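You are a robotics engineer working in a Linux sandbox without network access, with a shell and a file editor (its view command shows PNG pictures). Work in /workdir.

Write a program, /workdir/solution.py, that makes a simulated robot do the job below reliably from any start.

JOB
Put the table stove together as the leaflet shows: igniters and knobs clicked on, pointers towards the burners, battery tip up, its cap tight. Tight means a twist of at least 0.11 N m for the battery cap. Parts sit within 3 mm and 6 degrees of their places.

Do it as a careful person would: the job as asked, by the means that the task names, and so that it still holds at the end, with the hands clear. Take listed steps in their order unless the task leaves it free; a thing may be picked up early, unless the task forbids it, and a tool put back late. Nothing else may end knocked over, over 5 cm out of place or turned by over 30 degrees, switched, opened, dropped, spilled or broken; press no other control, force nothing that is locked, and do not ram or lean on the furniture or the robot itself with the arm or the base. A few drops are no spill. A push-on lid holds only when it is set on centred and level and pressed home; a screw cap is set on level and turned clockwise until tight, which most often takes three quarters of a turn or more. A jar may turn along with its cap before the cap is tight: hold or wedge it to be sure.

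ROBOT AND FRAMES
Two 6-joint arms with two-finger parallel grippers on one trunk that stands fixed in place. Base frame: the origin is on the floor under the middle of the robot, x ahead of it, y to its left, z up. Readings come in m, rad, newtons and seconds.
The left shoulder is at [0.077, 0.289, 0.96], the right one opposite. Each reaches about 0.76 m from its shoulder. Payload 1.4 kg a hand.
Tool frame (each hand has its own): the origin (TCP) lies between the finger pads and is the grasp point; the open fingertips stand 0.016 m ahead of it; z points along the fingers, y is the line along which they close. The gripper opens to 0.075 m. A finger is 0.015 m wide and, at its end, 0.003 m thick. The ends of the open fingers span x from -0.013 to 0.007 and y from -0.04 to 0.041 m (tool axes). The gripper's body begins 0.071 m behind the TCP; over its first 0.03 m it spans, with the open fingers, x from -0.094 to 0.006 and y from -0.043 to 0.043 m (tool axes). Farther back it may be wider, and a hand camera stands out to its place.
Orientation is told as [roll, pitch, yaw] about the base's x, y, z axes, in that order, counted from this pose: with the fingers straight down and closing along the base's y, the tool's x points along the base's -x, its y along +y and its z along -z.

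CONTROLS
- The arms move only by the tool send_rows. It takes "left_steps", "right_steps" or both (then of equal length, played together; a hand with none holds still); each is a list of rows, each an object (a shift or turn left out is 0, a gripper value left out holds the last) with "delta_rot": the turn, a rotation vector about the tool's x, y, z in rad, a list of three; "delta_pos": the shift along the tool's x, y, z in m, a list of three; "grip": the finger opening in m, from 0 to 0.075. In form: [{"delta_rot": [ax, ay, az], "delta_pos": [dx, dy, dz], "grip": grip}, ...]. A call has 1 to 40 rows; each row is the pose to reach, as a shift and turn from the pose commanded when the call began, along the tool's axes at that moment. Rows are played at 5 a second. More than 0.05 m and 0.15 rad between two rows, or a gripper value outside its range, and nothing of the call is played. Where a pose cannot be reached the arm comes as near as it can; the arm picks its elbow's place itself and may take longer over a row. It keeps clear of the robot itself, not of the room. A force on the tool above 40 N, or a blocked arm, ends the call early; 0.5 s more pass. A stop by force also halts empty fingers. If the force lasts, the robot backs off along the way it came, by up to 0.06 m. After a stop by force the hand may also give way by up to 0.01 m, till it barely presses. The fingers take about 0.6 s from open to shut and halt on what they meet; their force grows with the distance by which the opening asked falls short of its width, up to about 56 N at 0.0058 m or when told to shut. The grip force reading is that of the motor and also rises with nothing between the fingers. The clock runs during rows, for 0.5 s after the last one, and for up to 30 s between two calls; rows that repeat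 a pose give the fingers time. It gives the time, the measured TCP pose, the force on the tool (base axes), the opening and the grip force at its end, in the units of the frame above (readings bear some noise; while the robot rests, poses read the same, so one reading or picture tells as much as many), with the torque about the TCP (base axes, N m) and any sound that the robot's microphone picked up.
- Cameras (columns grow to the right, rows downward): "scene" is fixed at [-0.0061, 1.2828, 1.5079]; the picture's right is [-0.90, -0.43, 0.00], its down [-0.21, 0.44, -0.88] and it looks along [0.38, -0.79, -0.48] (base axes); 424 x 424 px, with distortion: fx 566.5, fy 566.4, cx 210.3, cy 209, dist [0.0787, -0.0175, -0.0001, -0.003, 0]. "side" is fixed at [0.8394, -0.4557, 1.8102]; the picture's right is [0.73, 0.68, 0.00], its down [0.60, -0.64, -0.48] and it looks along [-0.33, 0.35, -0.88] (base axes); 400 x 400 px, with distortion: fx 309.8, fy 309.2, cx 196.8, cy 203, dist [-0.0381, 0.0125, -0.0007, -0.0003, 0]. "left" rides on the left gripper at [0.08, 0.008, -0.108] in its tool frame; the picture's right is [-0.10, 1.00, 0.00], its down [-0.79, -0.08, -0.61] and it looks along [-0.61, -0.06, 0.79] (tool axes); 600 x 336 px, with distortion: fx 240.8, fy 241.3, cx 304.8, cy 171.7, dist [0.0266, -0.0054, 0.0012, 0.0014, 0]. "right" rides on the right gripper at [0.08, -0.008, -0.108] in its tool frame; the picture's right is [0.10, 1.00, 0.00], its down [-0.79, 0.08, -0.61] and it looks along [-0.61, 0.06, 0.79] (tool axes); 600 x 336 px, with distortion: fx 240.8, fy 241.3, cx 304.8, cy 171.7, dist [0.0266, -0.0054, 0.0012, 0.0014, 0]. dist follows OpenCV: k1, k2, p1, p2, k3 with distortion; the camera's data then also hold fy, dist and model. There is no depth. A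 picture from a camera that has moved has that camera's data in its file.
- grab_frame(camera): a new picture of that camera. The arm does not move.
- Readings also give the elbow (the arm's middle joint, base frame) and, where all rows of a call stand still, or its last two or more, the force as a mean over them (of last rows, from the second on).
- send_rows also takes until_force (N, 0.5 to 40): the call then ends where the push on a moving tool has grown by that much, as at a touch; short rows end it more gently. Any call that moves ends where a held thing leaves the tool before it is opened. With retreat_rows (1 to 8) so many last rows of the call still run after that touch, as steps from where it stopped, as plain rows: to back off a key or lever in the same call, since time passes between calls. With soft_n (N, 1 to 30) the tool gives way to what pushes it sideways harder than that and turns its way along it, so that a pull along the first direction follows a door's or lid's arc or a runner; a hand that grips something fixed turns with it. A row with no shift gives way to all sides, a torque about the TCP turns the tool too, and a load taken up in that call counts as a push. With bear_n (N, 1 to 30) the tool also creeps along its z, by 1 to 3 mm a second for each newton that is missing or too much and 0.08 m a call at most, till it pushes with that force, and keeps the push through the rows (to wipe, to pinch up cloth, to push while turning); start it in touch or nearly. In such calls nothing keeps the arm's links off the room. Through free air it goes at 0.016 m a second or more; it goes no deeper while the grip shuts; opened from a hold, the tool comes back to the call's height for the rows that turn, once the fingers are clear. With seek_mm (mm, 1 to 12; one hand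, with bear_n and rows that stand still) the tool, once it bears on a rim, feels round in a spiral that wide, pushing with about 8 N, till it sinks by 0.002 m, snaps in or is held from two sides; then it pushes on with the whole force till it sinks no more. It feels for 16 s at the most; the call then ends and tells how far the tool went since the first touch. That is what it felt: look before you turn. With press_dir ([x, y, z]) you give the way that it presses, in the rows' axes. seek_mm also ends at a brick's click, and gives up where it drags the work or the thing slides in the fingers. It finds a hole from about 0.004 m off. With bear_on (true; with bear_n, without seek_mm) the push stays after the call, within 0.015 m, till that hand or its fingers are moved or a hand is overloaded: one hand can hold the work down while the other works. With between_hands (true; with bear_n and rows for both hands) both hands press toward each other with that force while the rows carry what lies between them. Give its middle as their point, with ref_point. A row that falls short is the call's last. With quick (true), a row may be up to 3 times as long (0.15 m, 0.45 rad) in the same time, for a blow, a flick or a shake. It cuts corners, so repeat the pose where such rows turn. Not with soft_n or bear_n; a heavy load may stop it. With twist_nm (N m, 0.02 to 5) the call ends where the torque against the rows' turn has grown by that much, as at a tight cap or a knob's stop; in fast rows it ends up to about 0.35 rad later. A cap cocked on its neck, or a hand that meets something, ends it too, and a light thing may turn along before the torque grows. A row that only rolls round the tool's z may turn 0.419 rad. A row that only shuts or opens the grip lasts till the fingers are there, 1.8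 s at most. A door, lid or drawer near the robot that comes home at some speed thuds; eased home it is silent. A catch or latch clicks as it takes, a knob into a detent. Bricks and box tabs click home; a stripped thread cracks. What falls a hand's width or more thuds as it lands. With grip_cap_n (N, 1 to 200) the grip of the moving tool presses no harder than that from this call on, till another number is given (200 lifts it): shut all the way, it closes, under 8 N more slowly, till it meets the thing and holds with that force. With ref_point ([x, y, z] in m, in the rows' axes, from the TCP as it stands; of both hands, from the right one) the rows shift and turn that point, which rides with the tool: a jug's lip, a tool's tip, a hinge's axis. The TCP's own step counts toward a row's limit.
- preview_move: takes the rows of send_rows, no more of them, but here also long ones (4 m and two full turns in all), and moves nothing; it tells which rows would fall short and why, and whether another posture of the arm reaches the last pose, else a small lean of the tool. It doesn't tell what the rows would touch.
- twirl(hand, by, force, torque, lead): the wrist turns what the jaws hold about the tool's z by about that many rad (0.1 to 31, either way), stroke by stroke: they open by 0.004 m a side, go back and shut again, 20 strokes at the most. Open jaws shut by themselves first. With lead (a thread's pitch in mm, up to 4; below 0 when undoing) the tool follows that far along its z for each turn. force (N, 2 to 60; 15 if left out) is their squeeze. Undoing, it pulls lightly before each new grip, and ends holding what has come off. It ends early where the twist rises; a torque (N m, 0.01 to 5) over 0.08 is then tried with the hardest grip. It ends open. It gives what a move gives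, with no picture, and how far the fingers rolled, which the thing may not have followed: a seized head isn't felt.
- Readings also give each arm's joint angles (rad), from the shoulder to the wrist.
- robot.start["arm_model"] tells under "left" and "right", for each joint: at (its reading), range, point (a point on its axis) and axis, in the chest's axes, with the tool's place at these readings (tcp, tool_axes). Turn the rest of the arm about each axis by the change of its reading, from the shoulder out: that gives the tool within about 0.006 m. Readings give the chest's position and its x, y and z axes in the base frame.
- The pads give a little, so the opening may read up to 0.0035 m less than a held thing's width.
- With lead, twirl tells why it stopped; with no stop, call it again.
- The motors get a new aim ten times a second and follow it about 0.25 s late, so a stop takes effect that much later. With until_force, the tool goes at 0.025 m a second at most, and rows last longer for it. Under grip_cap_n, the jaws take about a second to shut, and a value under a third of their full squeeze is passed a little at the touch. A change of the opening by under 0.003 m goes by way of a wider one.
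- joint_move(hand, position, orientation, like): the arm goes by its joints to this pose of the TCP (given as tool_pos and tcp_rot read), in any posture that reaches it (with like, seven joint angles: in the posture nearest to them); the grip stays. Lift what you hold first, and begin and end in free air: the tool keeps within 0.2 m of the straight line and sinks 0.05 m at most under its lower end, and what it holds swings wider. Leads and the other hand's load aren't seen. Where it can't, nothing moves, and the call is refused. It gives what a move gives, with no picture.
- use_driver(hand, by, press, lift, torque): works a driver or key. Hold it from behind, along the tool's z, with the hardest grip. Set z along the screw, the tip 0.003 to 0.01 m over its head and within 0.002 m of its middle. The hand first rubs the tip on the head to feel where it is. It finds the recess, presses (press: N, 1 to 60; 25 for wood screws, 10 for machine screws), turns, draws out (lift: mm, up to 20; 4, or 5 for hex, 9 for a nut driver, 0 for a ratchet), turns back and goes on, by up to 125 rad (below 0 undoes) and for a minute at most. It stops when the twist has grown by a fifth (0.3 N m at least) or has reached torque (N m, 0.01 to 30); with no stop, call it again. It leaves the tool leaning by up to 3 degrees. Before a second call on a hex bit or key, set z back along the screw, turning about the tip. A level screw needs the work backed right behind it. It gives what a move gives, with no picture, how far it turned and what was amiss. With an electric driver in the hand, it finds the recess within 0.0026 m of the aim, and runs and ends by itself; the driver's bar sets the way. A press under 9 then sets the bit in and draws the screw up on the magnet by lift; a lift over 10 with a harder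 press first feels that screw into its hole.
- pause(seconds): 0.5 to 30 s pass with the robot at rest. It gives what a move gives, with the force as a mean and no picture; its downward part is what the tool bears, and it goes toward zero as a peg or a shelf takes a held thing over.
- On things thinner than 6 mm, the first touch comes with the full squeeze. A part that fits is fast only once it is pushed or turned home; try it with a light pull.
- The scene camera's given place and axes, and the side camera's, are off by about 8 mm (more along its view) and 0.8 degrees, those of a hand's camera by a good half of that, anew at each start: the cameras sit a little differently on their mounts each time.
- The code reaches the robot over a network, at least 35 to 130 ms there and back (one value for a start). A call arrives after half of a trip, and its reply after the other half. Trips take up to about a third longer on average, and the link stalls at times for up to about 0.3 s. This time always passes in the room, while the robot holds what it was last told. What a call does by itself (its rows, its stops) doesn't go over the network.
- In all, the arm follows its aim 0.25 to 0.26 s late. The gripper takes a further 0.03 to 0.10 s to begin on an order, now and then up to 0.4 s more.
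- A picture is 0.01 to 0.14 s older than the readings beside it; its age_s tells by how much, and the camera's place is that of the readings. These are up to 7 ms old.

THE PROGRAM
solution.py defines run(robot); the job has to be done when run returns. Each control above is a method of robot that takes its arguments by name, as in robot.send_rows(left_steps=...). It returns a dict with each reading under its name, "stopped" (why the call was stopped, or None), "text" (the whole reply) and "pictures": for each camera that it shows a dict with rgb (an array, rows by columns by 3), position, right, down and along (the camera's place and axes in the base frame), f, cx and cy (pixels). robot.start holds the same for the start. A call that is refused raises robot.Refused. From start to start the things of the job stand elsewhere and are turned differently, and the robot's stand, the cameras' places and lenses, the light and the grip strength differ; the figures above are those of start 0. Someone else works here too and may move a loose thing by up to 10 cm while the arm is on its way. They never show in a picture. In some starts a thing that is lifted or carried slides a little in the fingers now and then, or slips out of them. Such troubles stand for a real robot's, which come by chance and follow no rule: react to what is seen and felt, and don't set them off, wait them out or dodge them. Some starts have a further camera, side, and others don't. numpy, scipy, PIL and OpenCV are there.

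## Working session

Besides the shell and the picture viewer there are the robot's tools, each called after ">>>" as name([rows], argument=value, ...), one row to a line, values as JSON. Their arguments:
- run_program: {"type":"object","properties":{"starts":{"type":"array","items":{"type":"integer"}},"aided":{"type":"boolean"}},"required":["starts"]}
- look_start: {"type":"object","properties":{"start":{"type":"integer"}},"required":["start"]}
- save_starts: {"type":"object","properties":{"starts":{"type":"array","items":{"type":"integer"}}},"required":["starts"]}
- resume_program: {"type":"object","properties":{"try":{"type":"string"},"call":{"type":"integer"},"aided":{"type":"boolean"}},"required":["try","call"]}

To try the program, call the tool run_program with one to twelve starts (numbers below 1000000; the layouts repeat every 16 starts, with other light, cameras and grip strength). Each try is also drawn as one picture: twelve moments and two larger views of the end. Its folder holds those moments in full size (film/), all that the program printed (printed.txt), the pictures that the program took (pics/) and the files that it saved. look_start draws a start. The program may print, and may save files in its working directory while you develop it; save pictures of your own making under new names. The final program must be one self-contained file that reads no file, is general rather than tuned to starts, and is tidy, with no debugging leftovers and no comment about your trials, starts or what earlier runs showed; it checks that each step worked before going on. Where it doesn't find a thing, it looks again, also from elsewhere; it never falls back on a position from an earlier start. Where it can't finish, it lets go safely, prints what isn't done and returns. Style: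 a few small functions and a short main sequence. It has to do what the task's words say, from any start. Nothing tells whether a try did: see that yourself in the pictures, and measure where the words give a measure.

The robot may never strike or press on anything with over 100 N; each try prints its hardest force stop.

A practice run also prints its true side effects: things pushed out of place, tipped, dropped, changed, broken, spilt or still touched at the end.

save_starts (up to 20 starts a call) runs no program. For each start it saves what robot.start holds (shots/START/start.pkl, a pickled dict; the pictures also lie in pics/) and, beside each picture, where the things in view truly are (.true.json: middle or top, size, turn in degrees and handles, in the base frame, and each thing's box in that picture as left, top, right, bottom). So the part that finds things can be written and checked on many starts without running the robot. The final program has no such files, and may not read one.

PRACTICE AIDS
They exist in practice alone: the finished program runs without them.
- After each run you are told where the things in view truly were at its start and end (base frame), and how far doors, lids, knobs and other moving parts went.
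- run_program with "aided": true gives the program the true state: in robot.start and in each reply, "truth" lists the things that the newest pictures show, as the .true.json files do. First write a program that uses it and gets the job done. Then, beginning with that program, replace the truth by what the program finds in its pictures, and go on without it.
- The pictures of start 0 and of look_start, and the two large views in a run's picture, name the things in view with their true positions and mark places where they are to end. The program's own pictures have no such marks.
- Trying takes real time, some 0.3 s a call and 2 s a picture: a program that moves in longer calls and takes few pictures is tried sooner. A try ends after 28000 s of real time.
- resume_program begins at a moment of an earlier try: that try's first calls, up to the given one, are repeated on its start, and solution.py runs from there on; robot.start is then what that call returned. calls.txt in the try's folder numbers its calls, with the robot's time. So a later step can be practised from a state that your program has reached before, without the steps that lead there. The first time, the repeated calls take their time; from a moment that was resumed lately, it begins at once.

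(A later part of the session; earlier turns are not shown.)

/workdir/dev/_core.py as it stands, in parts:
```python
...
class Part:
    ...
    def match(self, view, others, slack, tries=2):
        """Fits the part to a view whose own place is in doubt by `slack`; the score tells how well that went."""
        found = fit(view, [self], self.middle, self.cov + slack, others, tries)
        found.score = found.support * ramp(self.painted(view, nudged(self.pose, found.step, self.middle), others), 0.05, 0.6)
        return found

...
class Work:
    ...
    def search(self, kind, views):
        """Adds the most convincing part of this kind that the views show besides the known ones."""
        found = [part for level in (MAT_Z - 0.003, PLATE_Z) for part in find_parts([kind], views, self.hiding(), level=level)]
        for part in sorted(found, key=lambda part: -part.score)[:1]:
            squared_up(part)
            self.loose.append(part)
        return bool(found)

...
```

```bash
cd /workdir; cat > dev/t.py <<'E'
import glob,re
for d in sorted(glob.glob('/workdir/runs/014*/trace.txt')):
    L=[l for l in open(d).read().split('\n') if '  stove' not in l and ' ease' not in l]; k=None
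    for i,l in enumerate(L):
        m=re.match(r'\d+ == (\d+)',l)
        if m: k=int(m[1])
        if "'bear_n': 20" in l:
            b=[x for x in L[:i] if ' load ' in x][-1]; a=next(x for x in L[i:] if ' load ' in x or 'TROUBLE' in x)
            print(d.split('/')[-2][-4:],k,l.split()[0],'snap' if 'snap' in l else 'NO  ',re.search(r'F \S+ \S+ \S+',l)[0],'|',b.split(' at ')[-1].replace('tilt ','t').replace('gap ','g'),'|',a.split(' at ')[-1].replace('tilt ','t').replace('gap ','g'))
E
python dev/t.py
```

```text
1008 14 1024 NO   F 1.7 -4.3 9.8 | -0.5 0.5 13.2 t0.1 g32.8 yaw 0.0 | 5.3 1.4 11.4 t9.5 g32.8 SLID yaw 0.2
1008 14 1036 snap F -0.8 -1.1 2.6 | 0.2 1.1 15.5 t0.2 g32.8 yaw -0.3 | -0.8 0.4 -2.8 t2.7 g32.8 SLID UNSURE yaw -0.7
1008 15 1063 snap F -0.7 0.1 3.6 | -0.9 0.7 16.3 t0.1 g31.9 yaw 0.5 | 1.9 1.0 -3.3 t0.4 g31.9 yaw 0.1
1009 3 137 snap F -1.0 -1.3 3.9 | -0.7 0.0 13.8 t0.1 g10.8 | 0.3 0.2 0.0 t0.3 g10.5
1009 14 784 NO   F 1.8 -2.4 10.2 | 0.1 0.2 15.3 t0.1 g32.1 UNSURE yaw -0.2 | 4.4 -0.5 8.2 t5.6 g32.1 UNSURE yaw -0.2
1009 14 794 NO   F 2.8 -3.3 9.7 | 0.8 0.6 16.5 t0.1 g32.1 UNSURE yaw -0.1 | -0.4 1.7 7.5 t4.6 g32.1 UNSURE yaw -0.8
1009 14 805 NO   F 4.4 -2.5 9.9 | -0.3 0.5 15.8 t0.3 g32.1 UNSURE yaw 0.2 | 1.3 3.3 7.5 t5.4 g32.1 UNSURE yaw -0.1
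1009 14 844 snap F -11.4 4.9 -2.1 | 0.3 -0.8 15.4 t0.1 g32.1 UNSURE yaw -0.0 | 0.1 -1.1 -2.6 t1.0 g32.1 UNSURE yaw -0.1
1009 15 873 NO   F -7.5 -7.7 9.2 | 0.7 -0.4 14.2 t0.4 g32.9 yaw -0.3 | 3.2 4.8 12.2 t10.1 g32.9 yaw -0.1
1009 15 884 NO   F -7.0 -7.5 9.6 | 0.9 0.2 15.1 t0.2 g32.9 yaw -0.0 | 2.7 2.8 11.5 t9.7 g32.9 yaw -0.4
1009 15 895 NO   F -7.0 -6.3 8.6 | 0.1 0.8 14.8 t0.3 g32.9 yaw -0.3 | 2.4 3.5 11.7 t10.6 g32.9 yaw -0.0
1009 15 931 snap F -2.7 -0.3 1.3 | -0.7 0.5 15.2 t0.2 g32.8 yaw 1.0 | 0.1 0.6 -3.6 t5.4 g32.8 SLID yaw 42.0
1010 2 129 snap F 0.2 0.8 1.5 | -0.4 -0.5 15.6 t0.1 g10.9 | 1.0 -0.6 -0.8 t0.5 g10.9
1010 14 451 snap F -0.9 0.0 2.5 | 0.7 -0.4 16.3 t0.5 g32.1 yaw 0.0 | 0.8 -1.3 -2.9 t0.8 g32.1 yaw -0.1
1010 15 476 snap F -0.7 1.1 3.3 | 0.1 -0.1 14.9 t0.4 g32.1 yaw 0.5 | 0.5 1.6 -3.5 t0.5 g32.1 yaw 0.3
1011 14 600 snap F -0.6 -0.3 -0.7 | 0.4 -0.1 16.3 t0.4 g32.1 yaw -0.3 | 0.8 1.8 -4.2 t0.5 g32.4 yaw 1.3
1011 15 626 snap F 1.7 1.4 2.1 | -0.8 1.0 16.7 t0.3 g32.0 yaw 0.2 | 1.2 -0.3 -2.7 t0.2 g32.0 yaw 0.2
1012 2 171 snap F 0.3 0.5 3.0 | 0.4 0.6 12.4 t0.3 g10.7 | -0.1 -0.0 -0.1 t0.6 g10.7
1012 14 1005 snap F 0.6 -1.1 1.8 | 0.9 0.2 16.6 t0.3 g32.2 yaw -0.2 | 1.0 2.5 -5.3 t1.1 g32.2 yaw -0.5
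1012 15 1031 NO   F 5.7 1.6 10.2 | 0.4 -0.3 15.5 t0.3 g32.9 yaw 0.0 | 4.4 -0.5 11.9 t3.1 g32.9 SLID yaw -0.7
1012 15 1049 NO   F -4.2 -4.3 7.6 | -0.1 -0.1 14.8 t0.1 g32.9 UNSURE yaw -128.5 | 1.2 0.4 11.8 t3.2 g32.9 yaw 49.2
1012 15 1066 NO   F -2.1 -3.2 9.8 | -0.1 -0.2 15.2 t0.1 g32.9 yaw -70.5 | -0.1 0.9 10.4 t3.7 g32.9 yaw 24.1
1012 15 1102 snap F -1.3 0.3 0.2 | 0.7 -0.8 15.8 t0.3 g32.3 yaw 0.4 | -0.6 -1.5 -3.3 t0.7 g32.3 yaw -0.3
1013 14 490 snap F 6.5 -4.8 4.8 | 0.5 -0.8 16.8 t0.3 g32.0 yaw -0.4 | 2.0 -0.5 -3.2 t0.2 g32.0 yaw -0.0
1013 15 521 snap F -1.3 0.7 2.6 | 0.5 0.8 16.2 t0.3 g32.1 yaw 0.0 | 2.0 0.4 -2.8 t0.2 g32.1 yaw -0.1
1014 2 155 NO   F 3.5 -3.1 10.7 | -0.3 0.8 13.2 t0.3 g10.8 | 1.9 -0.4 0.2 t2.4 g10.8
1014 2 168 NO   F 2.8 -2.4 10.3 | 0.6 -0.0 14.1 t0.1 g10.8 | 1.9 -0.5 0.2 t2.2 g10.8
1014 2 180 NO   F 0.5 -0.6 2.9 | -0.0 -0.6 13.5 t0.1 g10.8 | 1.8 -0.4 0.4 t1.3 g10.8
1014 14 914 snap F -2.4 -1.0 2.3 | 0.4 -0.7 14.7 t0.1 g32.2 yaw -0.2 | -1.8 -2.3 -4.0 t0.5 g32.2 yaw -0.8
1014 15 1016 snap F 0.1 1.6 1.3 | -0.0 1.0 15.5 t0.5 g32.3 yaw -0.5 | 1.2 1.0 -2.2 t0.6 g32.3 yaw -0.9
1015 2 136 snap F -0.5 0.1 1.8 | -0.3 -0.2 13.3 t0.2 g10.7 | 0.9 -0.5 -0.4 t0.2 g10.7
1015 14 880 NO   F 6.1 -2.4 11.6 | -0.1 -0.4 13.4 t0.3 g32.2 yaw -54.7 | -1.2 -1.2 12.1 t2.0 g32.2 yaw 63.1
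1015 14 898 NO   F 5.3 -3.0 10.9 | 0.5 -0.5 17.1 t0.3 g32.2 yaw -96.7 | -5.3 -0.6 12.6 t4.1 g32.2 yaw 121.3
1015 14 911 snap F -0.6 -1.1 0.5 | -1.1 0.4 14.5 t0.2 g32.2 yaw 0.6 | 3.2 -1.9 -4.7 t1.4 g32.2 yaw 0.3
1015 15 940 snap F -0.2 0.2 1.8 | 0.2 0.6 16.4 t0.3 g32.3 yaw -0.0 | 0.4 1.6 -2.9 t1.0 g32.3 yaw 0.4
1016 2 138 snap F 0.9 -0.3 1.8 | -0.4 0.6 13.7 t0.1 g10.8 | 0.3 0.2 -0.5 t0.3 g10.8
1016 3 170 snap F -0.2 1.3 2.5 | -0.4 0.0 13.3 t0.2 g10.9 | 1.6 0.7 -1.6 t1.0 g10.9
1016 14 1138 snap F -1.0 -0.9 0.3 | 0.4 -0.8 16.4 t0.4 g33.0 yaw -0.0 | 1.5 0.4 -2.6 t0.6 g33.0 yaw -0.1
1016 15 1164 snap F 3.7 1.8 2.5 | 0.4 0.0 14.3 t0.3 g32.9 UNSURE yaw -0.2 | 1.1 -1.8 -3.1 t1.0 g32.9 yaw 0.6
1018 2 152 snap F -0.1 -0.7 2.0 | 0.8 0.0 13.6 t0.4 g11.1 | 1.3 1.2 -1.6 t2.4 g11.1
1018 14 541 NO   F 5.5 3.7 11.6 | 1.0 0.0 17.6 t0.3 g32.0 yaw -9.4 | -0.6 -0.2 14.0 t2.5 g32.0 yaw 69.2
1018 14 560 snap F -1.4 -0.6 1.6 | 0.2 -0.1 17.1 t0.4 g32.0 yaw 99.9 | 0.8 -1.3 -1.6 t0.9 g32.0 SLID UNSURE yaw -97.0
1021 3 180 snap F 0.4 -1.3 1.1 | -0.5 0.7 11.9 t0.1 g10.8 | -1.5 -3.8 -1.2 t0.3 g10.8 UNSURE
1021 14 530 NO   F -2.9 3.1 9.9 | -1.0 0.0 14.6 t0.4 g32.8 yaw 1.1 | 2.4 0.1 1.1 t2.7 g32.8 yaw 3.0
1021 15 578 snap F -0.1 -0.5 1.8 | 0.2 0.1 16.0 t0.4 g32.4 yaw -0.4 | 1.1 -2.2 -3.2 t0.3 g32.4 yaw 0.1
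```

```bash
cd /workdir; wc -l src/*.py; cat src/10_geometry.py src/20_shapes.py src/25_things.py
```

```text
   96 src/10_geometry.py
   80 src/20_shapes.py
   77 src/25_things.py
  196 src/30_vision.py
  208 src/35_finding.py
   67 src/40_hand.py
  229 src/50_arm.py
   82 src/60_scene.py
  111 src/70_plan.py
  341 src/80_work.py
 1487 total
import contextlib
import functools
import itertools
from types import SimpleNamespace

import cv2
import numpy as np
from scipy.linalg import block_diag
from scipy.spatial.transform import Rotation

MM = 0.001
DEG = np.pi / 180
AHEAD, LEFT, UP = np.eye(3)
FINGERS_DOWN = np.diag([-1.0, 1.0, -1.0, 1.0])


# ---------------------------------------------------------------- poses (4 x 4 matrices)

def pose(at=(0, 0, 0), turn=(0, 0, 0)):
    T = np.eye(4)
    T[:3, :3] = cv2.Rodrigues(np.array(turn, float))[0] if np.ndim(turn) == 1 else turn
    T[:3, 3] = at
    return T


def turns(axis, angles):
    """One pose for each angle about the axis."""
    T = np.tile(np.eye(4), (len(angles), 1, 1))
    T[:, :3, :3] = Rotation.from_rotvec(np.outer(angles, axis)).as_matrix()
    return T


def rotvec(T):
    return Rotation.from_matrix(T[..., :3, :3]).as_rotvec()


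def inverse(T):
    return np.linalg.inv(T)


def carry(T, points):
    return np.asarray(points, float) @ np.swapaxes(T[..., :3, :3], -1, -2) + (
        T[:3, 3] if T.ndim == 2 else T[..., None, :3, 3])


def nudged(T, step, pivot):
    """T after a shift (step[:3]) and a turn (step[3:]) about the pivot."""
    return pose(pivot + step[:3], step[3:]) @ pose(-pivot) @ T


def step_between(A, B, pivot):
    """The step that nudges A to B."""
    change = B @ inverse(A)
    return np.r_[carry(change, pivot) - pivot, rotvec(change)]


def lever(arm):
    """Turns a step about some point into the same step about that point plus arm."""
    M = np.eye(6)
    M[:3, 3:] = np.cross(np.eye(3), arm).T
    return M


def both_axes(T):
    return np.kron(np.eye(2), T[:3, :3])


def spread(shift_mm, turn_deg):
    """The covariance of a step."""
    return np.diag(np.r_[np.ones(3) * shift_mm * MM, np.ones(3) * turn_deg * DEG] ** 2)


def norm(v):
    return np.linalg.norm(v, axis=-1)


def unit(v):
    return v / np.maximum(norm(v), 1e-12)[..., None]


def wrapped(angle, period=2 * np.pi):
    return (angle + period / 2) % period - period / 2


def tilt_of(T):
    return np.arccos(np.clip(T[2, 2], -1, 1))


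def yaw_of(T):
    return np.arctan2(T[1, 0] - T[0, 1], T[0, 0] + T[1, 1])


def upright(T):
    return pose(T[:3, 3], UP * yaw_of(T))


# ---------------------------------------------------------------- shapes

class Shape:
    """A rigid thing made of discs (inner and outer radius, bottom, top[, x, y]) and bars (two corners), in mm.

    Of a dark thing only the outline shows. Edges below `lowest` are not looked for.
    """

    def __init__(self, discs=(), bars=(), dark=False, lowest=-1000):
        self.discs = np.array([(*disc, 0, 0)[:6] for disc in discs], float).reshape(-1, 6) * MM
        self.bars = np.sort(np.array(bars, float).reshape(-1, 2, 3), axis=1) * MM
        self.dark = dark
        edges = np.concatenate([*self.rims(), *self.bar_edges()])
        self.radius, (self.bottom, self.top) = norm(edges[:, 0, :2]).max(), np.percentile(edges[:, 0, 2], (0, 100))
        edges = edges[(edges[:, 0, 2] >= lowest * MM) & (self.distance(edges[:, 0]) > -0.2 * MM)]
        self.points, self.steps, self.faces = edges[:, 0], edges[:, 1], edges[:, 2:]
        self.walls = np.array([(x, y, r, z0 + (z1 - z0) * (k + 0.5) / n, (z1 - z0) / n, side)
                               for _, r, z0, z1, x, y in self.discs for n in [int((z1 - z0) / (2 * MM))]
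                               for k in range(n) for side in (-1, 1)]).reshape(-1, 6)

    def rims(self):
        """Points on the discs' edges, each with its step along the edge and the normals of its two faces."""
        for inner, outer, bottom, top, x, y in self.discs:
            for (r, out), (z, up) in itertools.product(((outer, 1), (inner, -1)), ((bottom, -1), (top, 1))):
                if r > 0:
                    n = int(np.clip(r / MM * 3, 16, 84))
                    radial = turns(UP, (np.arange(n) + 0.5) * 2 * np.pi / n)[:, :3, 0]
                    yield np.stack([[x, y, z] + r * radial, np.cross(UP, radial) * 2 * np.pi * r / n,
                                    out * radial, up * UP + 0 * radial], 1)

    def bar_edges(self):
        for corners, i, a, b in itertools.product(self.bars, range(3), (0, 1), (0, 1)):
            j, k = (i + 1) % 3, (i + 2) % 3
            n = int(np.clip((corners[1, i] - corners[0, i]) / (4 * MM), 1, 50))
            edge = np.zeros((n, 4, 3))
            edge[:, 1, i] = (corners[1, i] - corners[0, i]) / n
            edge[:, 0, i] = corners[0, i] + (np.arange(n) + 0.5) * edge[:, 1, i]
            edge[:, 0, j], edge[:, 0, k] = corners[a, j], corners[b, k]
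            edge[:, 2, j], edge[:, 3, k] = 2 * a - 1, 2 * b - 1
            yield edge

    def edges(self, eye):
        """The edge points that face the eye, with their steps along the edge and their outward directions."""
        facing = np.einsum("nfi,ni->nf", self.faces, eye - self.points) > 0
        shown = facing.sum(1) == 1 if self.dark else facing.any(1)
        x, y, r, z, height, side = self.walls.T
        angle = np.arctan2(eye[1] - y, eye[0] - x)
        angle += side * np.arccos(np.minimum(r / (np.hypot(eye[0] - x, eye[1] - y) + 1e-9), 1))
        radial = np.c_[np.cos(angle), np.sin(angle), 0 * angle]
        edges = np.stack([np.vstack([self.points[shown], np.c_[x, y, z] + r[:, None] * radial]),
                          np.vstack([self.steps[shown], np.outer(height, UP)]),
                          np.vstack([self.faces[shown].sum(1), radial])])
        return edges[:, ~self.hides(2 * edges[0] - eye, eye)] if self.dark else edges

    def hides(self, points, eye, skin=0.3 * MM):
        """Whether the shape stands between each point and the eye."""
        ray = (eye - points + 1e-9)[:, None]
        inner, outer, bottom, top = self.discs.T[:4]
        a, b = ((z - points[:, 2:]) / ray[..., 2] for z in (bottom + skin, top - skin))
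        enter, leave = np.maximum(np.minimum(a, b), 0), np.minimum(np.maximum(a, b), 1)
        offset, flat = points[:, None, :2] - self.discs[:, 4:], ray[..., :2]
        nearest = np.clip(-(offset * flat).sum(-1) / (flat ** 2).sum(-1), enter, leave)
        near, first, last = (norm(offset + t[..., None] * flat) for t in (nearest, enter, leave))
        hidden = ((enter < leave) & (near < outer - skin) & (np.maximum(first, last) > inner + skin)).any(1)
        a, b = (self.bars[:, 0] + skin - points[:, None]) / ray, (self.bars[:, 1] - skin - points[:, None]) / ray
        enter, leave = np.minimum(a, b).max(-1), np.maximum(a, b).min(-1)
        return hidden | (np.maximum(enter, 0) < np.minimum(leave, 1)).any(1)

    def distance(self, points):
        """From each point to the shape; below zero inside it."""
        def outside(gaps):
            return norm(np.maximum(gaps, 0)) + np.minimum(gaps.max(-1), 0)

        inner, outer, bottom, top = self.discs.T[:4]
        r, z = norm(points[:, None, :2] - self.discs[:, 4:]), points[:, 2:]
        gaps = np.stack([np.maximum(r - outer, np.where(inner > 0, inner - r, -1)), np.maximum(bottom - z, z - top)], -1)
        bar_gaps = np.maximum(self.bars[:, 0] - points[:, None], points[:, None] - self.bars[:, 1])
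        return np.hstack([outside(gaps), outside(bar_gaps)]).min(1)


# ---------------------------------------------------------------- the stove and its parts (in mm)

# The stove's frame: the middle of its top plate, x from the knobs to the burners, the large burner at +y.
TABLE_Z, MAT_Z, PLATE_Z = 0.74, 0.75, 0.805
SEAT_X, KNOB_X, SIDE_Y, SEAT_TOP = 31.4, -77.3, 95.9, 11.4
STOVE = Shape(
    [disc for y, r, pin in ((SIDE_Y, 44.25, 37), (-SIDE_Y, 37.25, 30)) for disc in (
        (14.5, r, 0, SEAT_TOP, SEAT_X, y), (0, 2.1, SEAT_TOP, 20, SEAT_X - pin, y),
        (0, 11.6, 0, 2, KNOB_X, y), (0, 4, 2, 19.3, KNOB_X, y))] + [(8, 11.3, 0, 13.2, KNOB_X, 0)],
    [((-109.8, -190, -55), (109.8, 190, 0))], lowest=-1)


class Kind:
    """A sort of part.

    paint: rings (colour, inner and outer radius, height) by which it is known; the first one is searched for.
    seats: where parts of this sort belong on the stove; sink: how far they go down from the first touch.
    width and tip: what the fingers span, and how high over the part's foot their tips stay.
    offsets: where the fingers hold it, from its axis; folds: in how many turns it looks the same (0: in all).
    """

    def __init__(self, name, shape, paint, seats, sink, width, tip, offsets=((0, 0),), folds=0, yaw=0, press=0):
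        self.name, self.shape, self.paint, self.folds, self.press = name, shape, paint, folds, press
        self.seats = [pose(np.array(seat) * MM, UP * yaw * DEG) for seat in seats]
        self.sink, self.width, self.tip, self.offsets = sink * MM, width * MM, tip * MM, np.array(offsets) * MM
        self.slender = shape.top > 3 * shape.radius


def spill_ring(size, r, y):
    rim = r * 8 / 7 + 32.85
    return Kind(size + " spill ring", Shape([(rim - 1.3, rim, 0, 12.5), (r + 16, rim - 0.5, 0, 0.6)]),
                [("grey", r + 18, rim - 4, 12.5)], [(SEAT_X, y, 0)], SEAT_TOP, 4.5, 4, [(0, rim - 1.5), (0, 1.5 - rim)])


def burner_base(size, r, y):
    return Kind(size + " burner base", Shape([(8, r, 10, 18.6), (8, r - 6.8, 18, 22), (8, 14, 0, 10.5)]),
                [("dark", 0, 6, 22), ("grey", 10, r - 8, 22)], [(SEAT_X, y, 2.5)], 9, 2 * r, 11.5)


def flame_ring(size, r, y):
    return Kind(size + " flame ring", Shape([(r - 5.1, r, 0, 11.6)]),
                [("brass", r - 4.5, r - 0.5, 11.6)], [(SEAT_X, y, 21)], 3.5, 2 * r, 3)


def burner_cap(size, r, y):
    return Kind(size + " burner cap", Shape([(0, r + 0.8, 4.8, 10.5), (0, r - 7, 0, 9), (0, r * 0.64, 6, 13.5)], dark=True, lowest=4),
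                [("dark", 0, r - 1, 13.5)], [(SEAT_X, y, 27)], 5.5, 2 * r + 2, 3.5)


def pan_support(size, r, y):
    ring, tip = r * 8 / 7 + 40.35, r - 3.5
    bars = [bar for R in turns(UP, np.arange(4) * np.pi / 2)[:, :3, :3] for bar in (
        (R @ [ring - 5.9, -2.6, 4], R @ [ring - 0.5, 2.6, 55]), (R @ [tip, -2.8, 47], R @ [ring - 5, 2.8, 55]))]
    return Kind(size + " pan support", Shape([(ring - 6.25, ring, 0, 10)], bars, dark=True),
                [("dark", ring - 5.5, ring - 1, 10)], [(SEAT_X, y, 0)], 12.5, 6.5, 44,
                [(tip + 15, 0), (-tip - 15, 0), (8 - ring, 0)], folds=4, yaw=45)


def for_both_burners(make):
    return make("large", 29, SIDE_Y), make("small", 22, -SIDE_Y)


IGNITER = Kind("igniter", Shape([(0, 6, 0, 20.2), (0, 4.4, 19, 22.4)]), [("white", 2, 4, 22.4)],
               [(SEAT_X - 37, SIDE_Y, SEAT_TOP), (SEAT_X - 30, -SIDE_Y, SEAT_TOP)], 8.6, 12, 6, press=20)
COLLAR = Kind("knob collar", Shape([(12.2, 22, 0, 8.2)]), [("red", 13.5, 20.5, 8.2)],
              [(KNOB_X, SIDE_Y, 0), (KNOB_X, -SIDE_Y, 0)], 2, 44, 2)
KNOB = Kind("knob", Shape([(0, 17, 0, 15), (0, 15.7, 14, 22)], dark=True), [("dark", 0, 14, 22), ("dark", 17, 17, 12)],
            [(KNOB_X, SIDE_Y, 9), (KNOB_X, -SIDE_Y, 9)], 10.5, 34, 6, folds=1, press=20)
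BATTERY = Kind("battery", Shape([(0, 7, 0, 35), (0, 7, 35, 49)]), [("green", 7, 7, 20), ("green", 7, 7, 30), ("grey", 7, 7, 42)],
               [(KNOB_X, 0, -33)], 46, 14, 37)
BATTERY_CAP = Kind("battery cap", Shape([(0, 16.5, 0, 21.4), (0, 9.9, 20, 27.3)]), [("orange", 0, 8, 27.3), ("dark", 16.5, 16.5, 14)],
                   [(KNOB_X, 0, 6)], 8, 33, 7)
THREAD, PITCH = 6 * MM, 2 * MM
LEAFLET = (*for_both_burners(spill_ring), IGNITER, *for_both_burners(burner_base), *for_both_burners(flame_ring),
           *for_both_burners(burner_cap), *for_both_burners(pan_support), COLLAR, KNOB, BATTERY, BATTERY_CAP)
```

```bash
cd /workdir; cat src/30_vision.py src/35_finding.py
```

```text
# ---------------------------------------------------------------- fitting shapes to pictures

def camera_pose(picture):
    axes = np.array([picture["right"], picture["down"], picture["along"]]).T
    return pose(picture["position"], Rotation.from_matrix(axes).as_matrix())


def gradients(image, blur=0.8):
    x = np.arange(-3, 4)
    bell = np.exp(-0.5 * (x / blur) ** 2)
    slope, bell = x * bell / (x * x * bell).sum(), bell / bell.sum()
    return cv2.sepFilter2D(image, cv2.CV_32F, slope, bell), cv2.sepFilter2D(image, cv2.CV_32F, bell, slope)


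def edge_field(gx, gy, soft=4.0):
    """The edges' directions as cosine and sine of twice their angle, near unit length for a clear edge."""
    power = (gx * gx + gy * gy).sum(-1) + soft ** 2
    return (gx * gx - gy * gy).sum(-1) / power, 2 * (gx * gy).sum(-1) / power


class View:
    """A picture, the pose of its camera, the colour of grey in it, and the pixels that the hand leaves free."""

    def __init__(self, picture, camera, grey=None):
        self.lens, self.rgb, self.camera, self.grey = picture, picture["rgb"], camera, grey
        self.gx, self.gy = gradients(self.rgb)
        self.free = np.zeros(self.rgb.shape[:2], np.uint8)
        self.free[4:-3, 3:-3] = 1
        self.fields = self.colours = None

    @property
    def eye(self):
        return self.camera[:3, 3]

    def pixel(self, points):
        lens, local = self.lens, (points - self.eye) @ self.camera[:3, :3]
        depth = np.maximum(local[..., 2], 0.005)
        x, y = local[..., 0] / depth, local[..., 1] / depth
        k1, k2, p1, p2 = lens["dist"][:4]
        r2 = np.minimum(x * x + y * y, 3)
        bulge = 1 + k1 * r2 + k2 * r2 * r2
        return np.stack([lens["f"] * (x * bulge + 2 * p1 * x * y + p2 * (r2 + 2 * x * x)) + lens["cx"],
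                         lens["fy"] * (y * bulge + p1 * (r2 + 2 * y * y) + 2 * p2 * x * y) + lens["cy"]], -1)

    def at(self, image, pixels):
        u, v = (pixels[..., 0] + 0.5).astype(int), (pixels[..., 1] + 0.5).astype(int)
        return image[np.clip(v, 0, image.shape[0] - 1), np.clip(u, 0, image.shape[1] - 1)]

    def shows(self, points):
        return (self.at(self.free, self.pixel(points)) > 0) & ((points - self.eye) @ self.camera[:3, 2] > 0.02)

    def edges_near(self, pixels, normals, dark, reach):
        """Offsets and weights of the three clearest edges along each normal."""
        offsets = np.arange(-reach, reach + 0.01, 0.5)
        grid = (pixels[:, None] + offsets[:, None] * normals[:, None]).astype(np.float32)
        gx, gy = (cv2.remap(g, grid, None, cv2.INTER_CUBIC, borderMode=cv2.BORDER_REPLICATE) for g in (self.gx, self.gy))
        nx, ny = normals.T[..., None, None].astype(np.float32)
        across, along = gx * nx + gy * ny, norm(gy * nx - gx * ny)
        across = np.where(dark[:, None], across.sum(-1) / 3 ** 0.5, norm(across))
        before, here, after = across[:, :-2], across[:, 1:-1], across[:, 2:]
        peaks = np.where((here >= before) & (here > after), np.maximum(here - 1.3 * along[:, 1:-1], 0), 0)
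        places = offsets[1:-1] + 0.25 * (before - after) / np.minimum(before - 2 * here + after, -1e-6)
        best = np.argsort(-peaks, 1)[:, :3]
        peaks = np.take_along_axis(peaks, best, 1)
        return np.take_along_axis(places, best, 1), peaks ** 2 / (peaks ** 2 + 9) * np.sqrt(peaks / (peaks[:, :1] + 1e-6))

    def rough_match(self, pixels, normals, dark):
        """How well each set of pixels lies on edges that run across the normals."""
        if self.fields is None:
            gx, gy = self.gx.sum(-1), self.gy.sum(-1)
            length = np.sqrt(gx * gx + gy * gy + 20 ** 2)
            fields = np.dstack([*edge_field(self.gx, self.gy), gx / length, gy / length])
            self.fields = cv2.GaussianBlur(fields * self.free[..., None], (0, 0), 1.2)
        nx, ny = normals.T
        wanted = np.c_[~dark * (nx * nx - ny * ny), ~dark * 2 * nx * ny, dark * nx, dark * ny]
        return np.einsum("snk,nk->s", self.at(self.fields, pixels), wanted.astype(np.float32))


def edges_in(view, things, others=(), motion=np.eye(4)):
    """The edge points of the things that the view shows, once they have moved by `motion`."""
    placed = [(thing.shape, motion @ thing.pose) for thing in things]
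    found = []
    for shape, T in placed:
        points, steps, outward = shape.edges(carry(inverse(T), view.eye))
        found.append(np.c_[carry(T, points), steps @ T[:3, :3].T, outward @ T[:3, :3].T, np.full(len(points), shape.dark)])
    found = np.vstack(found)
    found = found[view.shows(found[:, :3])]
    for shape, T in placed + [(thing.shape, thing.pose) for thing in others]:
        back = inverse(T)
        found = found[~shape.hides(carry(back, found[:, :3]), carry(back, view.eye))]
    back = inverse(motion)
    return SimpleNamespace(points=carry(back, found[:, :3]), steps=found[:, 3:6] @ back[:3, :3].T,
                           outward=found[:, 6:9] @ back[:3, :3].T, dark=found[:, 9] > 0)


def projected(view, edges, step, pivot):
    """Pixels, normals and lengths of the edge points after the step, and how a further step moves the pixels."""
    motion = nudged(np.eye(4), step, pivot)
    points = carry(motion, edges.points)
    shifts = np.stack([0 * points, 0.01 * edges.steps @ motion[:3, :3].T, 1e-5 * edges.outward @ motion[:3, :3].T,
                       *(1e-5 * axis + 0 * points for axis in np.eye(3))])
    pixels = view.pixel(points + shifts)
    along, outward, by_shift = pixels[1] - pixels[0], pixels[2] - pixels[0], (pixels[3:] - pixels[0]).transpose(1, 2, 0) / 1e-5
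    normals = unit(along[:, ::-1] * [-1, 1])
    normals *= np.where((normals * outward).sum(1) < 0, -1, 1)[:, None]
    by_turn = np.cross((points - pivot - step[:3])[:, None], by_shift)
    return pixels[0], normals, 100 * norm(along), np.concatenate([by_shift, by_turn], -1)


def refine(view, edges, pivot, cov, step, scales):
    """Draws the edge points to the picture's edges; cov holds the step near zero.

    Blur lets outlines look a little fatter or thinner, so a seventh unknown moves all of them outwards.
    """
    prior, step = np.linalg.inv(block_diag(cov + 1e-12 * np.eye(6), 0.35 ** 2)), np.r_[step, 0]
    for scale in scales:
        pixels, normals, lengths, moves = projected(view, edges, step[:6], pivot)
        slopes = np.c_[np.einsum("nk,nki->ni", normals, moves), np.ones(len(pixels))]
        offsets, weights = view.edges_near(pixels + step[6] * normals, normals, edges.dark, max(2.5 * scale, 2.5))
        trust, change = np.minimum(lengths / 3, 1)[:, None] / max(scale, 2) ** 2, np.zeros(7)
        for _ in range(4):
            pull = weights * np.exp(-0.5 * ((offsets - (slopes @ change)[:, None]) / scale) ** 2)
            pull *= trust / (pull.sum(1, keepdims=True) + 0.15)
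            information = (slopes.T * pull.sum(1)) @ slopes + prior
            change = np.linalg.solve(information, slopes.T @ (pull * offsets).sum(1) - prior @ step)
        step = step + change
    met = (weights * np.exp(-0.5 * ((offsets - (slopes @ change)[:, None]) / 0.7) ** 2)).max(1)
    return SimpleNamespace(step=step[:6], cov=np.linalg.inv(information)[:6, :6], support=met @ lengths / lengths.sum(),
                           length=lengths.sum(), surprise=np.sqrt(step @ prior @ step))


def rough_steps(view, edges, pivot, start, cov, count):
    """The most promising among many steps drawn from cov round the start."""
    some = slice(None, None, 1 + len(edges.points) // 150)
    pixels, normals, _, moves = (a[some] for a in projected(view, edges, start, pivot))
    steps = np.random.default_rng(0).multivariate_normal(np.zeros(6), cov, 300 * count, method="eigh")
    shifts = (steps @ moves.reshape(-1, 6).T).astype(np.float32).reshape(len(steps), -1, 2)
    scores = view.rough_match(pixels.astype(np.float32) + shifts, normals, edges.dark[some])
    return start + steps[np.argsort(-scores)[:count]]


def fit(view, things, pivot, cov, others=(), tries=4, start=np.zeros(6), search=None):
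    """The step about the pivot that lays the things on the picture's edges, and the share of them that is met."""
    nothing = SimpleNamespace(step=np.zeros(6), cov=cov, support=0.0, length=0.0, surprise=0.0)
    edges = edges_in(view, things, others, nudged(np.eye(4), start, pivot))
    if len(edges.points) < 12:
        return nothing
    starts = [start, *(rough_steps(view, edges, pivot, start, cov if search is None else search, tries) if tries else ())]
    best = max((refine(view, edges, pivot, cov, step, (2.5, 1.5, 1.0)) for step in starts),
               key=lambda found: found.support - 0.004 * found.surprise ** 2)
    edges = edges_in(view, things, others, nudged(np.eye(4), best.step, pivot))
    return refine(view, edges, pivot, cov, best.step, (1.5, 1.0, 0.7, 0.5)) if len(edges.points) >= 12 else nothing


class Plane:
    """A view laid flat on a level plane over the table."""
    CELL = 2 * MM
    X, Y = np.arange(0.12, 0.86, CELL), np.arange(-0.78, 0.78, CELL)

    def __init__(self, view, height):
        rows, columns = abs(self.X - view.eye[0]) < 0.42, abs(self.Y - view.eye[1]) < 0.42
        x, y, self.cells = self.X[rows], self.Y[columns], np.ix_(rows, columns)
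        self.points = np.dstack([*np.meshgrid(x, y, indexing="ij"), np.full((len(x), len(y)), height)]).astype(np.float32)
        self.pixels = view.pixel(self.points).astype(np.float32)
        self.free = view.shows(self.points).astype(np.float32)
        self.rgb = self.laid(view.rgb)
        self.field = [f * self.free for f in edge_field(*gradients(self.rgb))]

    def laid(self, image):
        return cv2.remap(image, self.pixels, None, cv2.INTER_LINEAR, borderMode=cv2.BORDER_REPLICATE)

    def grid(self, radius):
        reach = int(radius / self.CELL) + 3
        return np.mgrid[-reach:reach + 1, -reach:reach + 1].astype(np.float32) * self.CELL

    def circles(self, radius):
        """For each place, how much of a circle round it runs along edges."""
        down, across = self.grid(radius)
        ring = np.exp(-0.5 * ((np.hypot(down, across) - radius) / (1.5 * MM)) ** 2)
        twice = 2 * np.arctan2(down, across)
        votes = sum(cv2.filter2D(f, -1, ring * g(twice)) for f, g in zip(self.field, (np.cos, np.sin)))
        return votes / ring.sum()

    def mean(self, image, inner, outer):
        """For each place, the image's mean over a ring round it."""
        radius = np.hypot(*self.grid(outer))
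        ring = ((radius >= inner) & (radius <= outer)).astype(np.float32)
        return cv2.filter2D(image * self.free, -1, ring / ring.sum())

    def peaks(self, score, count, apart):
        size = int(apart / self.CELL) | 1
        rows, columns = np.nonzero(score >= cv2.dilate(score, np.ones((size, size))).clip(1e-3))
        best = np.argsort(-score[rows, columns])[:count]
        return [(score[i, j], self.points[i, j].astype(float)) for i, j in zip(rows[best], columns[best])]


# ---------------------------------------------------------------- finding parts

def ramp(x, zero, one):
    return np.clip((x - zero) / (one - zero), 0, 1)


def mat_colour(view, stove):
    """The colour of the grey mat, as the plate's cream shows it."""
    points = carry(stove.pose, lattice((-100, 100, 12), (-180, 180, 20), (0, 0, 1)))
    return np.percentile(view.at(view.rgb, view.pixel(points[view.shows(points)])), 65, axis=0) / [1.62, 1.56, 1.41]


def colours_of(view):
    """How much each pixel is of each colour."""
    if view.colours is None:
        r, g, b = np.moveaxis(view.rgb / view.grey.astype(np.float32), -1, 0)
        light = (r + g + b) / 3
        red, yellow = (r - g) / (light + 0.05), (g - b) / (light + 0.05)
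        plain = ramp(np.hypot(red, yellow), 0.26, 0.14)
        spot = view.rgb[..., 2] / (cv2.medianBlur(view.rgb[..., 2].copy(), 55) + np.float32(1))
        view.colours = {
            "dark": ramp(light, 0.75, 0.45) * ramp(np.hypot(red, yellow), 0.45, 0.25),
            "grey": ramp(light, 0.35, 0.55) * plain,
            "white": ramp(spot, 1.08, 1.3) * ramp(b, 0.75, 1.05) * plain,
            "wood": ramp(red + yellow, 0.15, 0.3),
            "red": ramp(red, 0.3, 0.55) * ramp(yellow, 0.28, 0.15),
            "orange": ramp(red, 0.45, 0.65) * ramp(yellow, 0.15, 0.28),
            "brass": ramp(yellow, 0.33, 0.48) * ramp(red, 0.6, 0.45) * ramp(red, -0.05, 0.05),
            "green": ramp(yellow - red, 0.1, 0.3) * ramp(red, 0.08, -0.04)}
    return view.colours


class Part:
    """A loose part, its pose, and the doubt about that as the covariance of a step about its middle."""

    def __init__(self, kind, T, cov):
        self.kind, self.shape, self.pose, self.cov = kind, kind.shape, T, cov

    @property
    def middle(self):
        return carry(self.pose, UP * self.shape.top / 2)

    @property
    def lying(self):
        return tilt_of(self.pose) > 50 * DEG

    def shown(self, view, others):
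        """The share of the part that the view shows."""
        points = carry(self.pose, self.shape.points[::5])
        return visible(view, points, others).mean()

    def painted(self, view, T, others):
        """How well the colours agree with the part at this pose."""
        shares, ring = [], turns(UP, np.arange(24) * np.pi / 12)[:, :3, 0]
        for colour, inner, outer, z in self.kind.paint:
            if colour == "white" and self.lying:
                inner, outer, z = 6, 6, 11
            points = carry(T, (ring * np.resize(np.linspace(inner, outer, 5), 24)[:, None] + UP * z) * MM)
            points = points[visible(view, points, [SimpleNamespace(shape=self.shape, pose=T), *others])]
            if len(points):
                shares.append(view.at(colours_of(view)[colour], view.pixel(points)).mean())
        return np.mean(shares) if shares else 0.0

    def match(self, view, others, slack, tries=2):
        """Fits the part to a view whose own place is in doubt by `slack`; the score tells how well that went."""
        found = fit(view, [self], self.middle, self.cov + slack, others, tries)
        found.score = found.support * ramp(self.painted(view, nudged(self.pose, found.step, self.middle), others), 0.05, 0.6)
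        return found

    def take_in(self, found, slack):
        prior = self.cov + slack
        gain = self.cov @ np.linalg.inv(prior)
        self.pose = nudged(self.pose, gain @ found.step, self.middle)
        self.cov = self.cov - gain @ (prior - found.cov) @ gain.T


def visible(view, points, things):
    shown = view.shows(points)
    for thing in things:
        back = inverse(thing.pose)
        shown &= ~thing.shape.hides(carry(back, points), carry(back, view.eye))
    return shown


def stove_guesses(view):
    """Poses of the stove that put its two burner seats on circles in the picture."""
    plane = Plane(view, PLATE_Z + SEAT_TOP * MM)
    large, small = (plane.peaks(plane.circles(r * MM), 6, 0.04) for r in STOVE.discs[[0, 4], 1] / MM)
    pairs = sorted(((s + t, a, b) for s, a in large for t, b in small if abs(norm(a - b) - 2 * SIDE_Y * MM) < 0.025),
                   key=lambda pair: -pair[0])
    return [pose((a + b) / 2, UP * np.arctan2(b[0] - a[0], a[1] - b[1])) @ pose(np.array([-SEAT_X, 0, -SEAT_TOP]) * MM)
            for _, a, b in pairs[:3]]


def stove_sighting(view, others=()):
    """The stove's pose as it appears in the view, or None."""
    for guess in stove_guesses(view):
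        found = fit(view, [SimpleNamespace(shape=STOVE, pose=guess)], guess[:3, 3], spread([5, 5, 8], [2.5, 2.5, 1.5]), others, 10)
        if found.support > 0.55:
            return nudged(guess, found.step, guess[:3, 3])
    return None


def mat_under(stove, views):
    """The mat: from the stove outwards, it ends where the table's wood begins."""
    wood, seen = np.zeros((2, len(Plane.X), len(Plane.Y)))
    for view in views:
        plane = Plane(view, MAT_Z)
        free, outline = np.float32(view.free), view.pixel(carry(stove.pose, lattice((-115, 130, 6), (-195, 195, 9), (-55, 0, 2))))
        cv2.fillConvexPoly(free, cv2.convexHull(outline.astype(np.int32)), 0)
        wood[plane.cells] += plane.laid(colours_of(view)["wood"] * free) * plane.free
        seen[plane.cells] += plane.laid(free) * plane.free

    def ends(places, share, middle):
        return places[(share > 0.4) & (places < middle)].max(initial=places[0]), places[(share > 0.4) & (places > middle)].min(initial=places[-1])

    x, y = stove.pose[:2, 3]
    rows, columns = abs(Plane.X - x) < 0.11, abs(Plane.Y - y) < 0.4
    near, far = ends(Plane.X, wood[:, columns].sum(1) / (seen[:, columns].sum(1) + 1), x)
    right, left = ends(Plane.Y, wood[rows].sum(0) / (seen[rows].sum(0) + 1), y)
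    return SimpleNamespace(shape=Shape(bars=[np.array([(near, right, TABLE_Z), (far, left, MAT_Z)]) / MM]), pose=np.eye(4))


def likely_places(view, kinds, level):
    """For each kind, where the view looks like such a part standing at about that level, and how much."""
    plane, places = Plane(view, level + 0.012), {}
    for kind in kinds:
        colour, inner, outer, z = kind.paint[0]
        inner, outer, around = (0, 5, 15) if kind.slender else (inner, outer, outer + 5)
        share = plane.laid(colours_of(view)[colour])
        score = plane.mean(share, inner * MM, outer * MM)
        if colour != "grey":
            score -= plane.mean(share, around * MM, (around + 5) * MM) * (2 if kind.slender else 1)
        if not kind.slender:
            score *= ramp(plane.circles(kind.shape.discs[0, 1]), -0.05, 0.6)
        height = level + z * MM
        places[kind] = [(value, view.eye + (place - view.eye) * (height - view.eye[2]) / (place[2] - view.eye[2]))
                        for value, place in plane.peaks(score, 5 * len(kind.seats), 0.02) if value > 0.1]
    return places


def guesses_at(place, kind, view):
    """The ways in which a part of this kind may stand, lean over the mat's edge or lie, with its paint at the place."""
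    ray, z = (place - view.eye) / (place - view.eye)[2], kind.paint[0][3] * MM
    leans = [(0, 0)] + [(0.3, way) for way in np.arange(4) * np.pi / 2 if kind.folds != 4]
    if kind.slender:
        leans = [(0, 0)] + [(np.pi / 2, way) for way in np.arange(12) * np.pi / 6]
    for (lean, way), yaw in itertools.product(leans, (0, 30, 60) if kind.folds == 4 else (0,)):
        turn, lying = pose(turn=UP * way) @ pose(turn=LEFT * lean) @ pose(turn=UP * (yaw * DEG - way)), lean > 1
        cov = spread([2.5, 2.5, 1], [8, 8, 12 if lying else 1] if lean else [3, 3, 10 if kind.folds == 4 else 1])
        cov[:3, :3] += np.outer(ray, ray) * (5 * MM) ** 2
        cov[:3, :3] += np.outer(turn[:3, 2], turn[:3, 2]) * (lying * 5 * MM) ** 2
        paint_at = place + ray * (kind.shape.radius - z if lying else 0)
        yield Part(kind, pose(paint_at) @ turn @ pose(-UP * (0.42 * kind.shape.top if lying else z)), cov)


def best_pose(guesses, views, others, slack):
    """The guess that the views, in their order, bear out best, improved by them."""
    for part in guesses:
        part.scores = []
    for view, kept in zip(views, (3, 2, 2, 1, 1)):
        for part in guesses:
            found = part.match(view, others, slack, 1 if len(guesses) > 5 else 2)
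            part.scores.append(found.score - 0.004 * found.surprise ** 2)
            if found.score > 0.25:
                part.take_in(found, slack)
            part.score = sum(part.scores) / (len(part.scores) + 0.3) - 0.04 * (tilt_of(part.pose) > 8 * DEG)
        guesses = sorted(guesses, key=lambda part: -part.score)[:kept]
    return guesses[0]


def overlap(part, place, radius=0):
    return norm(part.middle - place) < max(part.shape.radius, radius, 0.012)


def candidates(kind, views, places, things, slack):
    """Parts of this kind at the places on which the views agree most."""
    def open_to(view, place):
        return norm(view.eye - place) < 0.52 and visible(view, place[None], things)[0]

    votes = [(value, place, view) for view, found in zip(views, places) for value, place in found[kind]
             if open_to(view, place) and not any(overlap(thing, place) for thing in things if isinstance(thing, Part))]
    ranked, parts, taken = [], [], []
    for value, place, view in votes:
        showing = [other for other in views if open_to(other, place)]
        agreeing = sum(max([v for v, p, by in votes if by is other and norm(p - place) < 0.018], default=0) for other in showing)
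        ranked.append((agreeing / (len(showing) + 1) + 0.3 * value - 0.3 * norm(view.eye - place), place, view, showing))
    for _, place, view, showing in sorted(ranked, key=lambda entry: -entry[0]):
        if len(taken) < 3 * len(kind.seats) and all(norm(place - other) > max(kind.shape.radius, 0.018) for other in taken):
            taken.append(place)
            guesses = list(guesses_at(place, kind, view))
            showing = [other for other in showing if other is not view and guesses[0].shown(other, things) > 0.6]
            parts.append(best_pose(guesses, [view, *sorted(showing, key=lambda other: norm(other.eye - place))], things, slack))
    return parts


def find_parts(kinds, views, things, slack=spread(2, 0.5), level=MAT_Z - 0.003):
    """The most convincing parts that fit side by side; `kinds` names each kind as often as it is wanted."""
    places, chosen = [likely_places(view, set(kinds), level) for view in views], []
    for group in ([kind for kind in kinds if kind is not IGNITER], [kind for kind in kinds if kind is IGNITER]):
        parts = [part for kind in dict.fromkeys(group) for part in candidates(kind, views, places, things + chosen, slack)]
        for part in sorted(parts, key=lambda part: -part.score):
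            if (part.score > 0.25 and sum(other.kind is part.kind for other in chosen) < kinds.count(part.kind)
                    and not any(overlap(other, part.middle, part.shape.radius) for other in chosen)):
                chosen.append(part)
    return chosen
```

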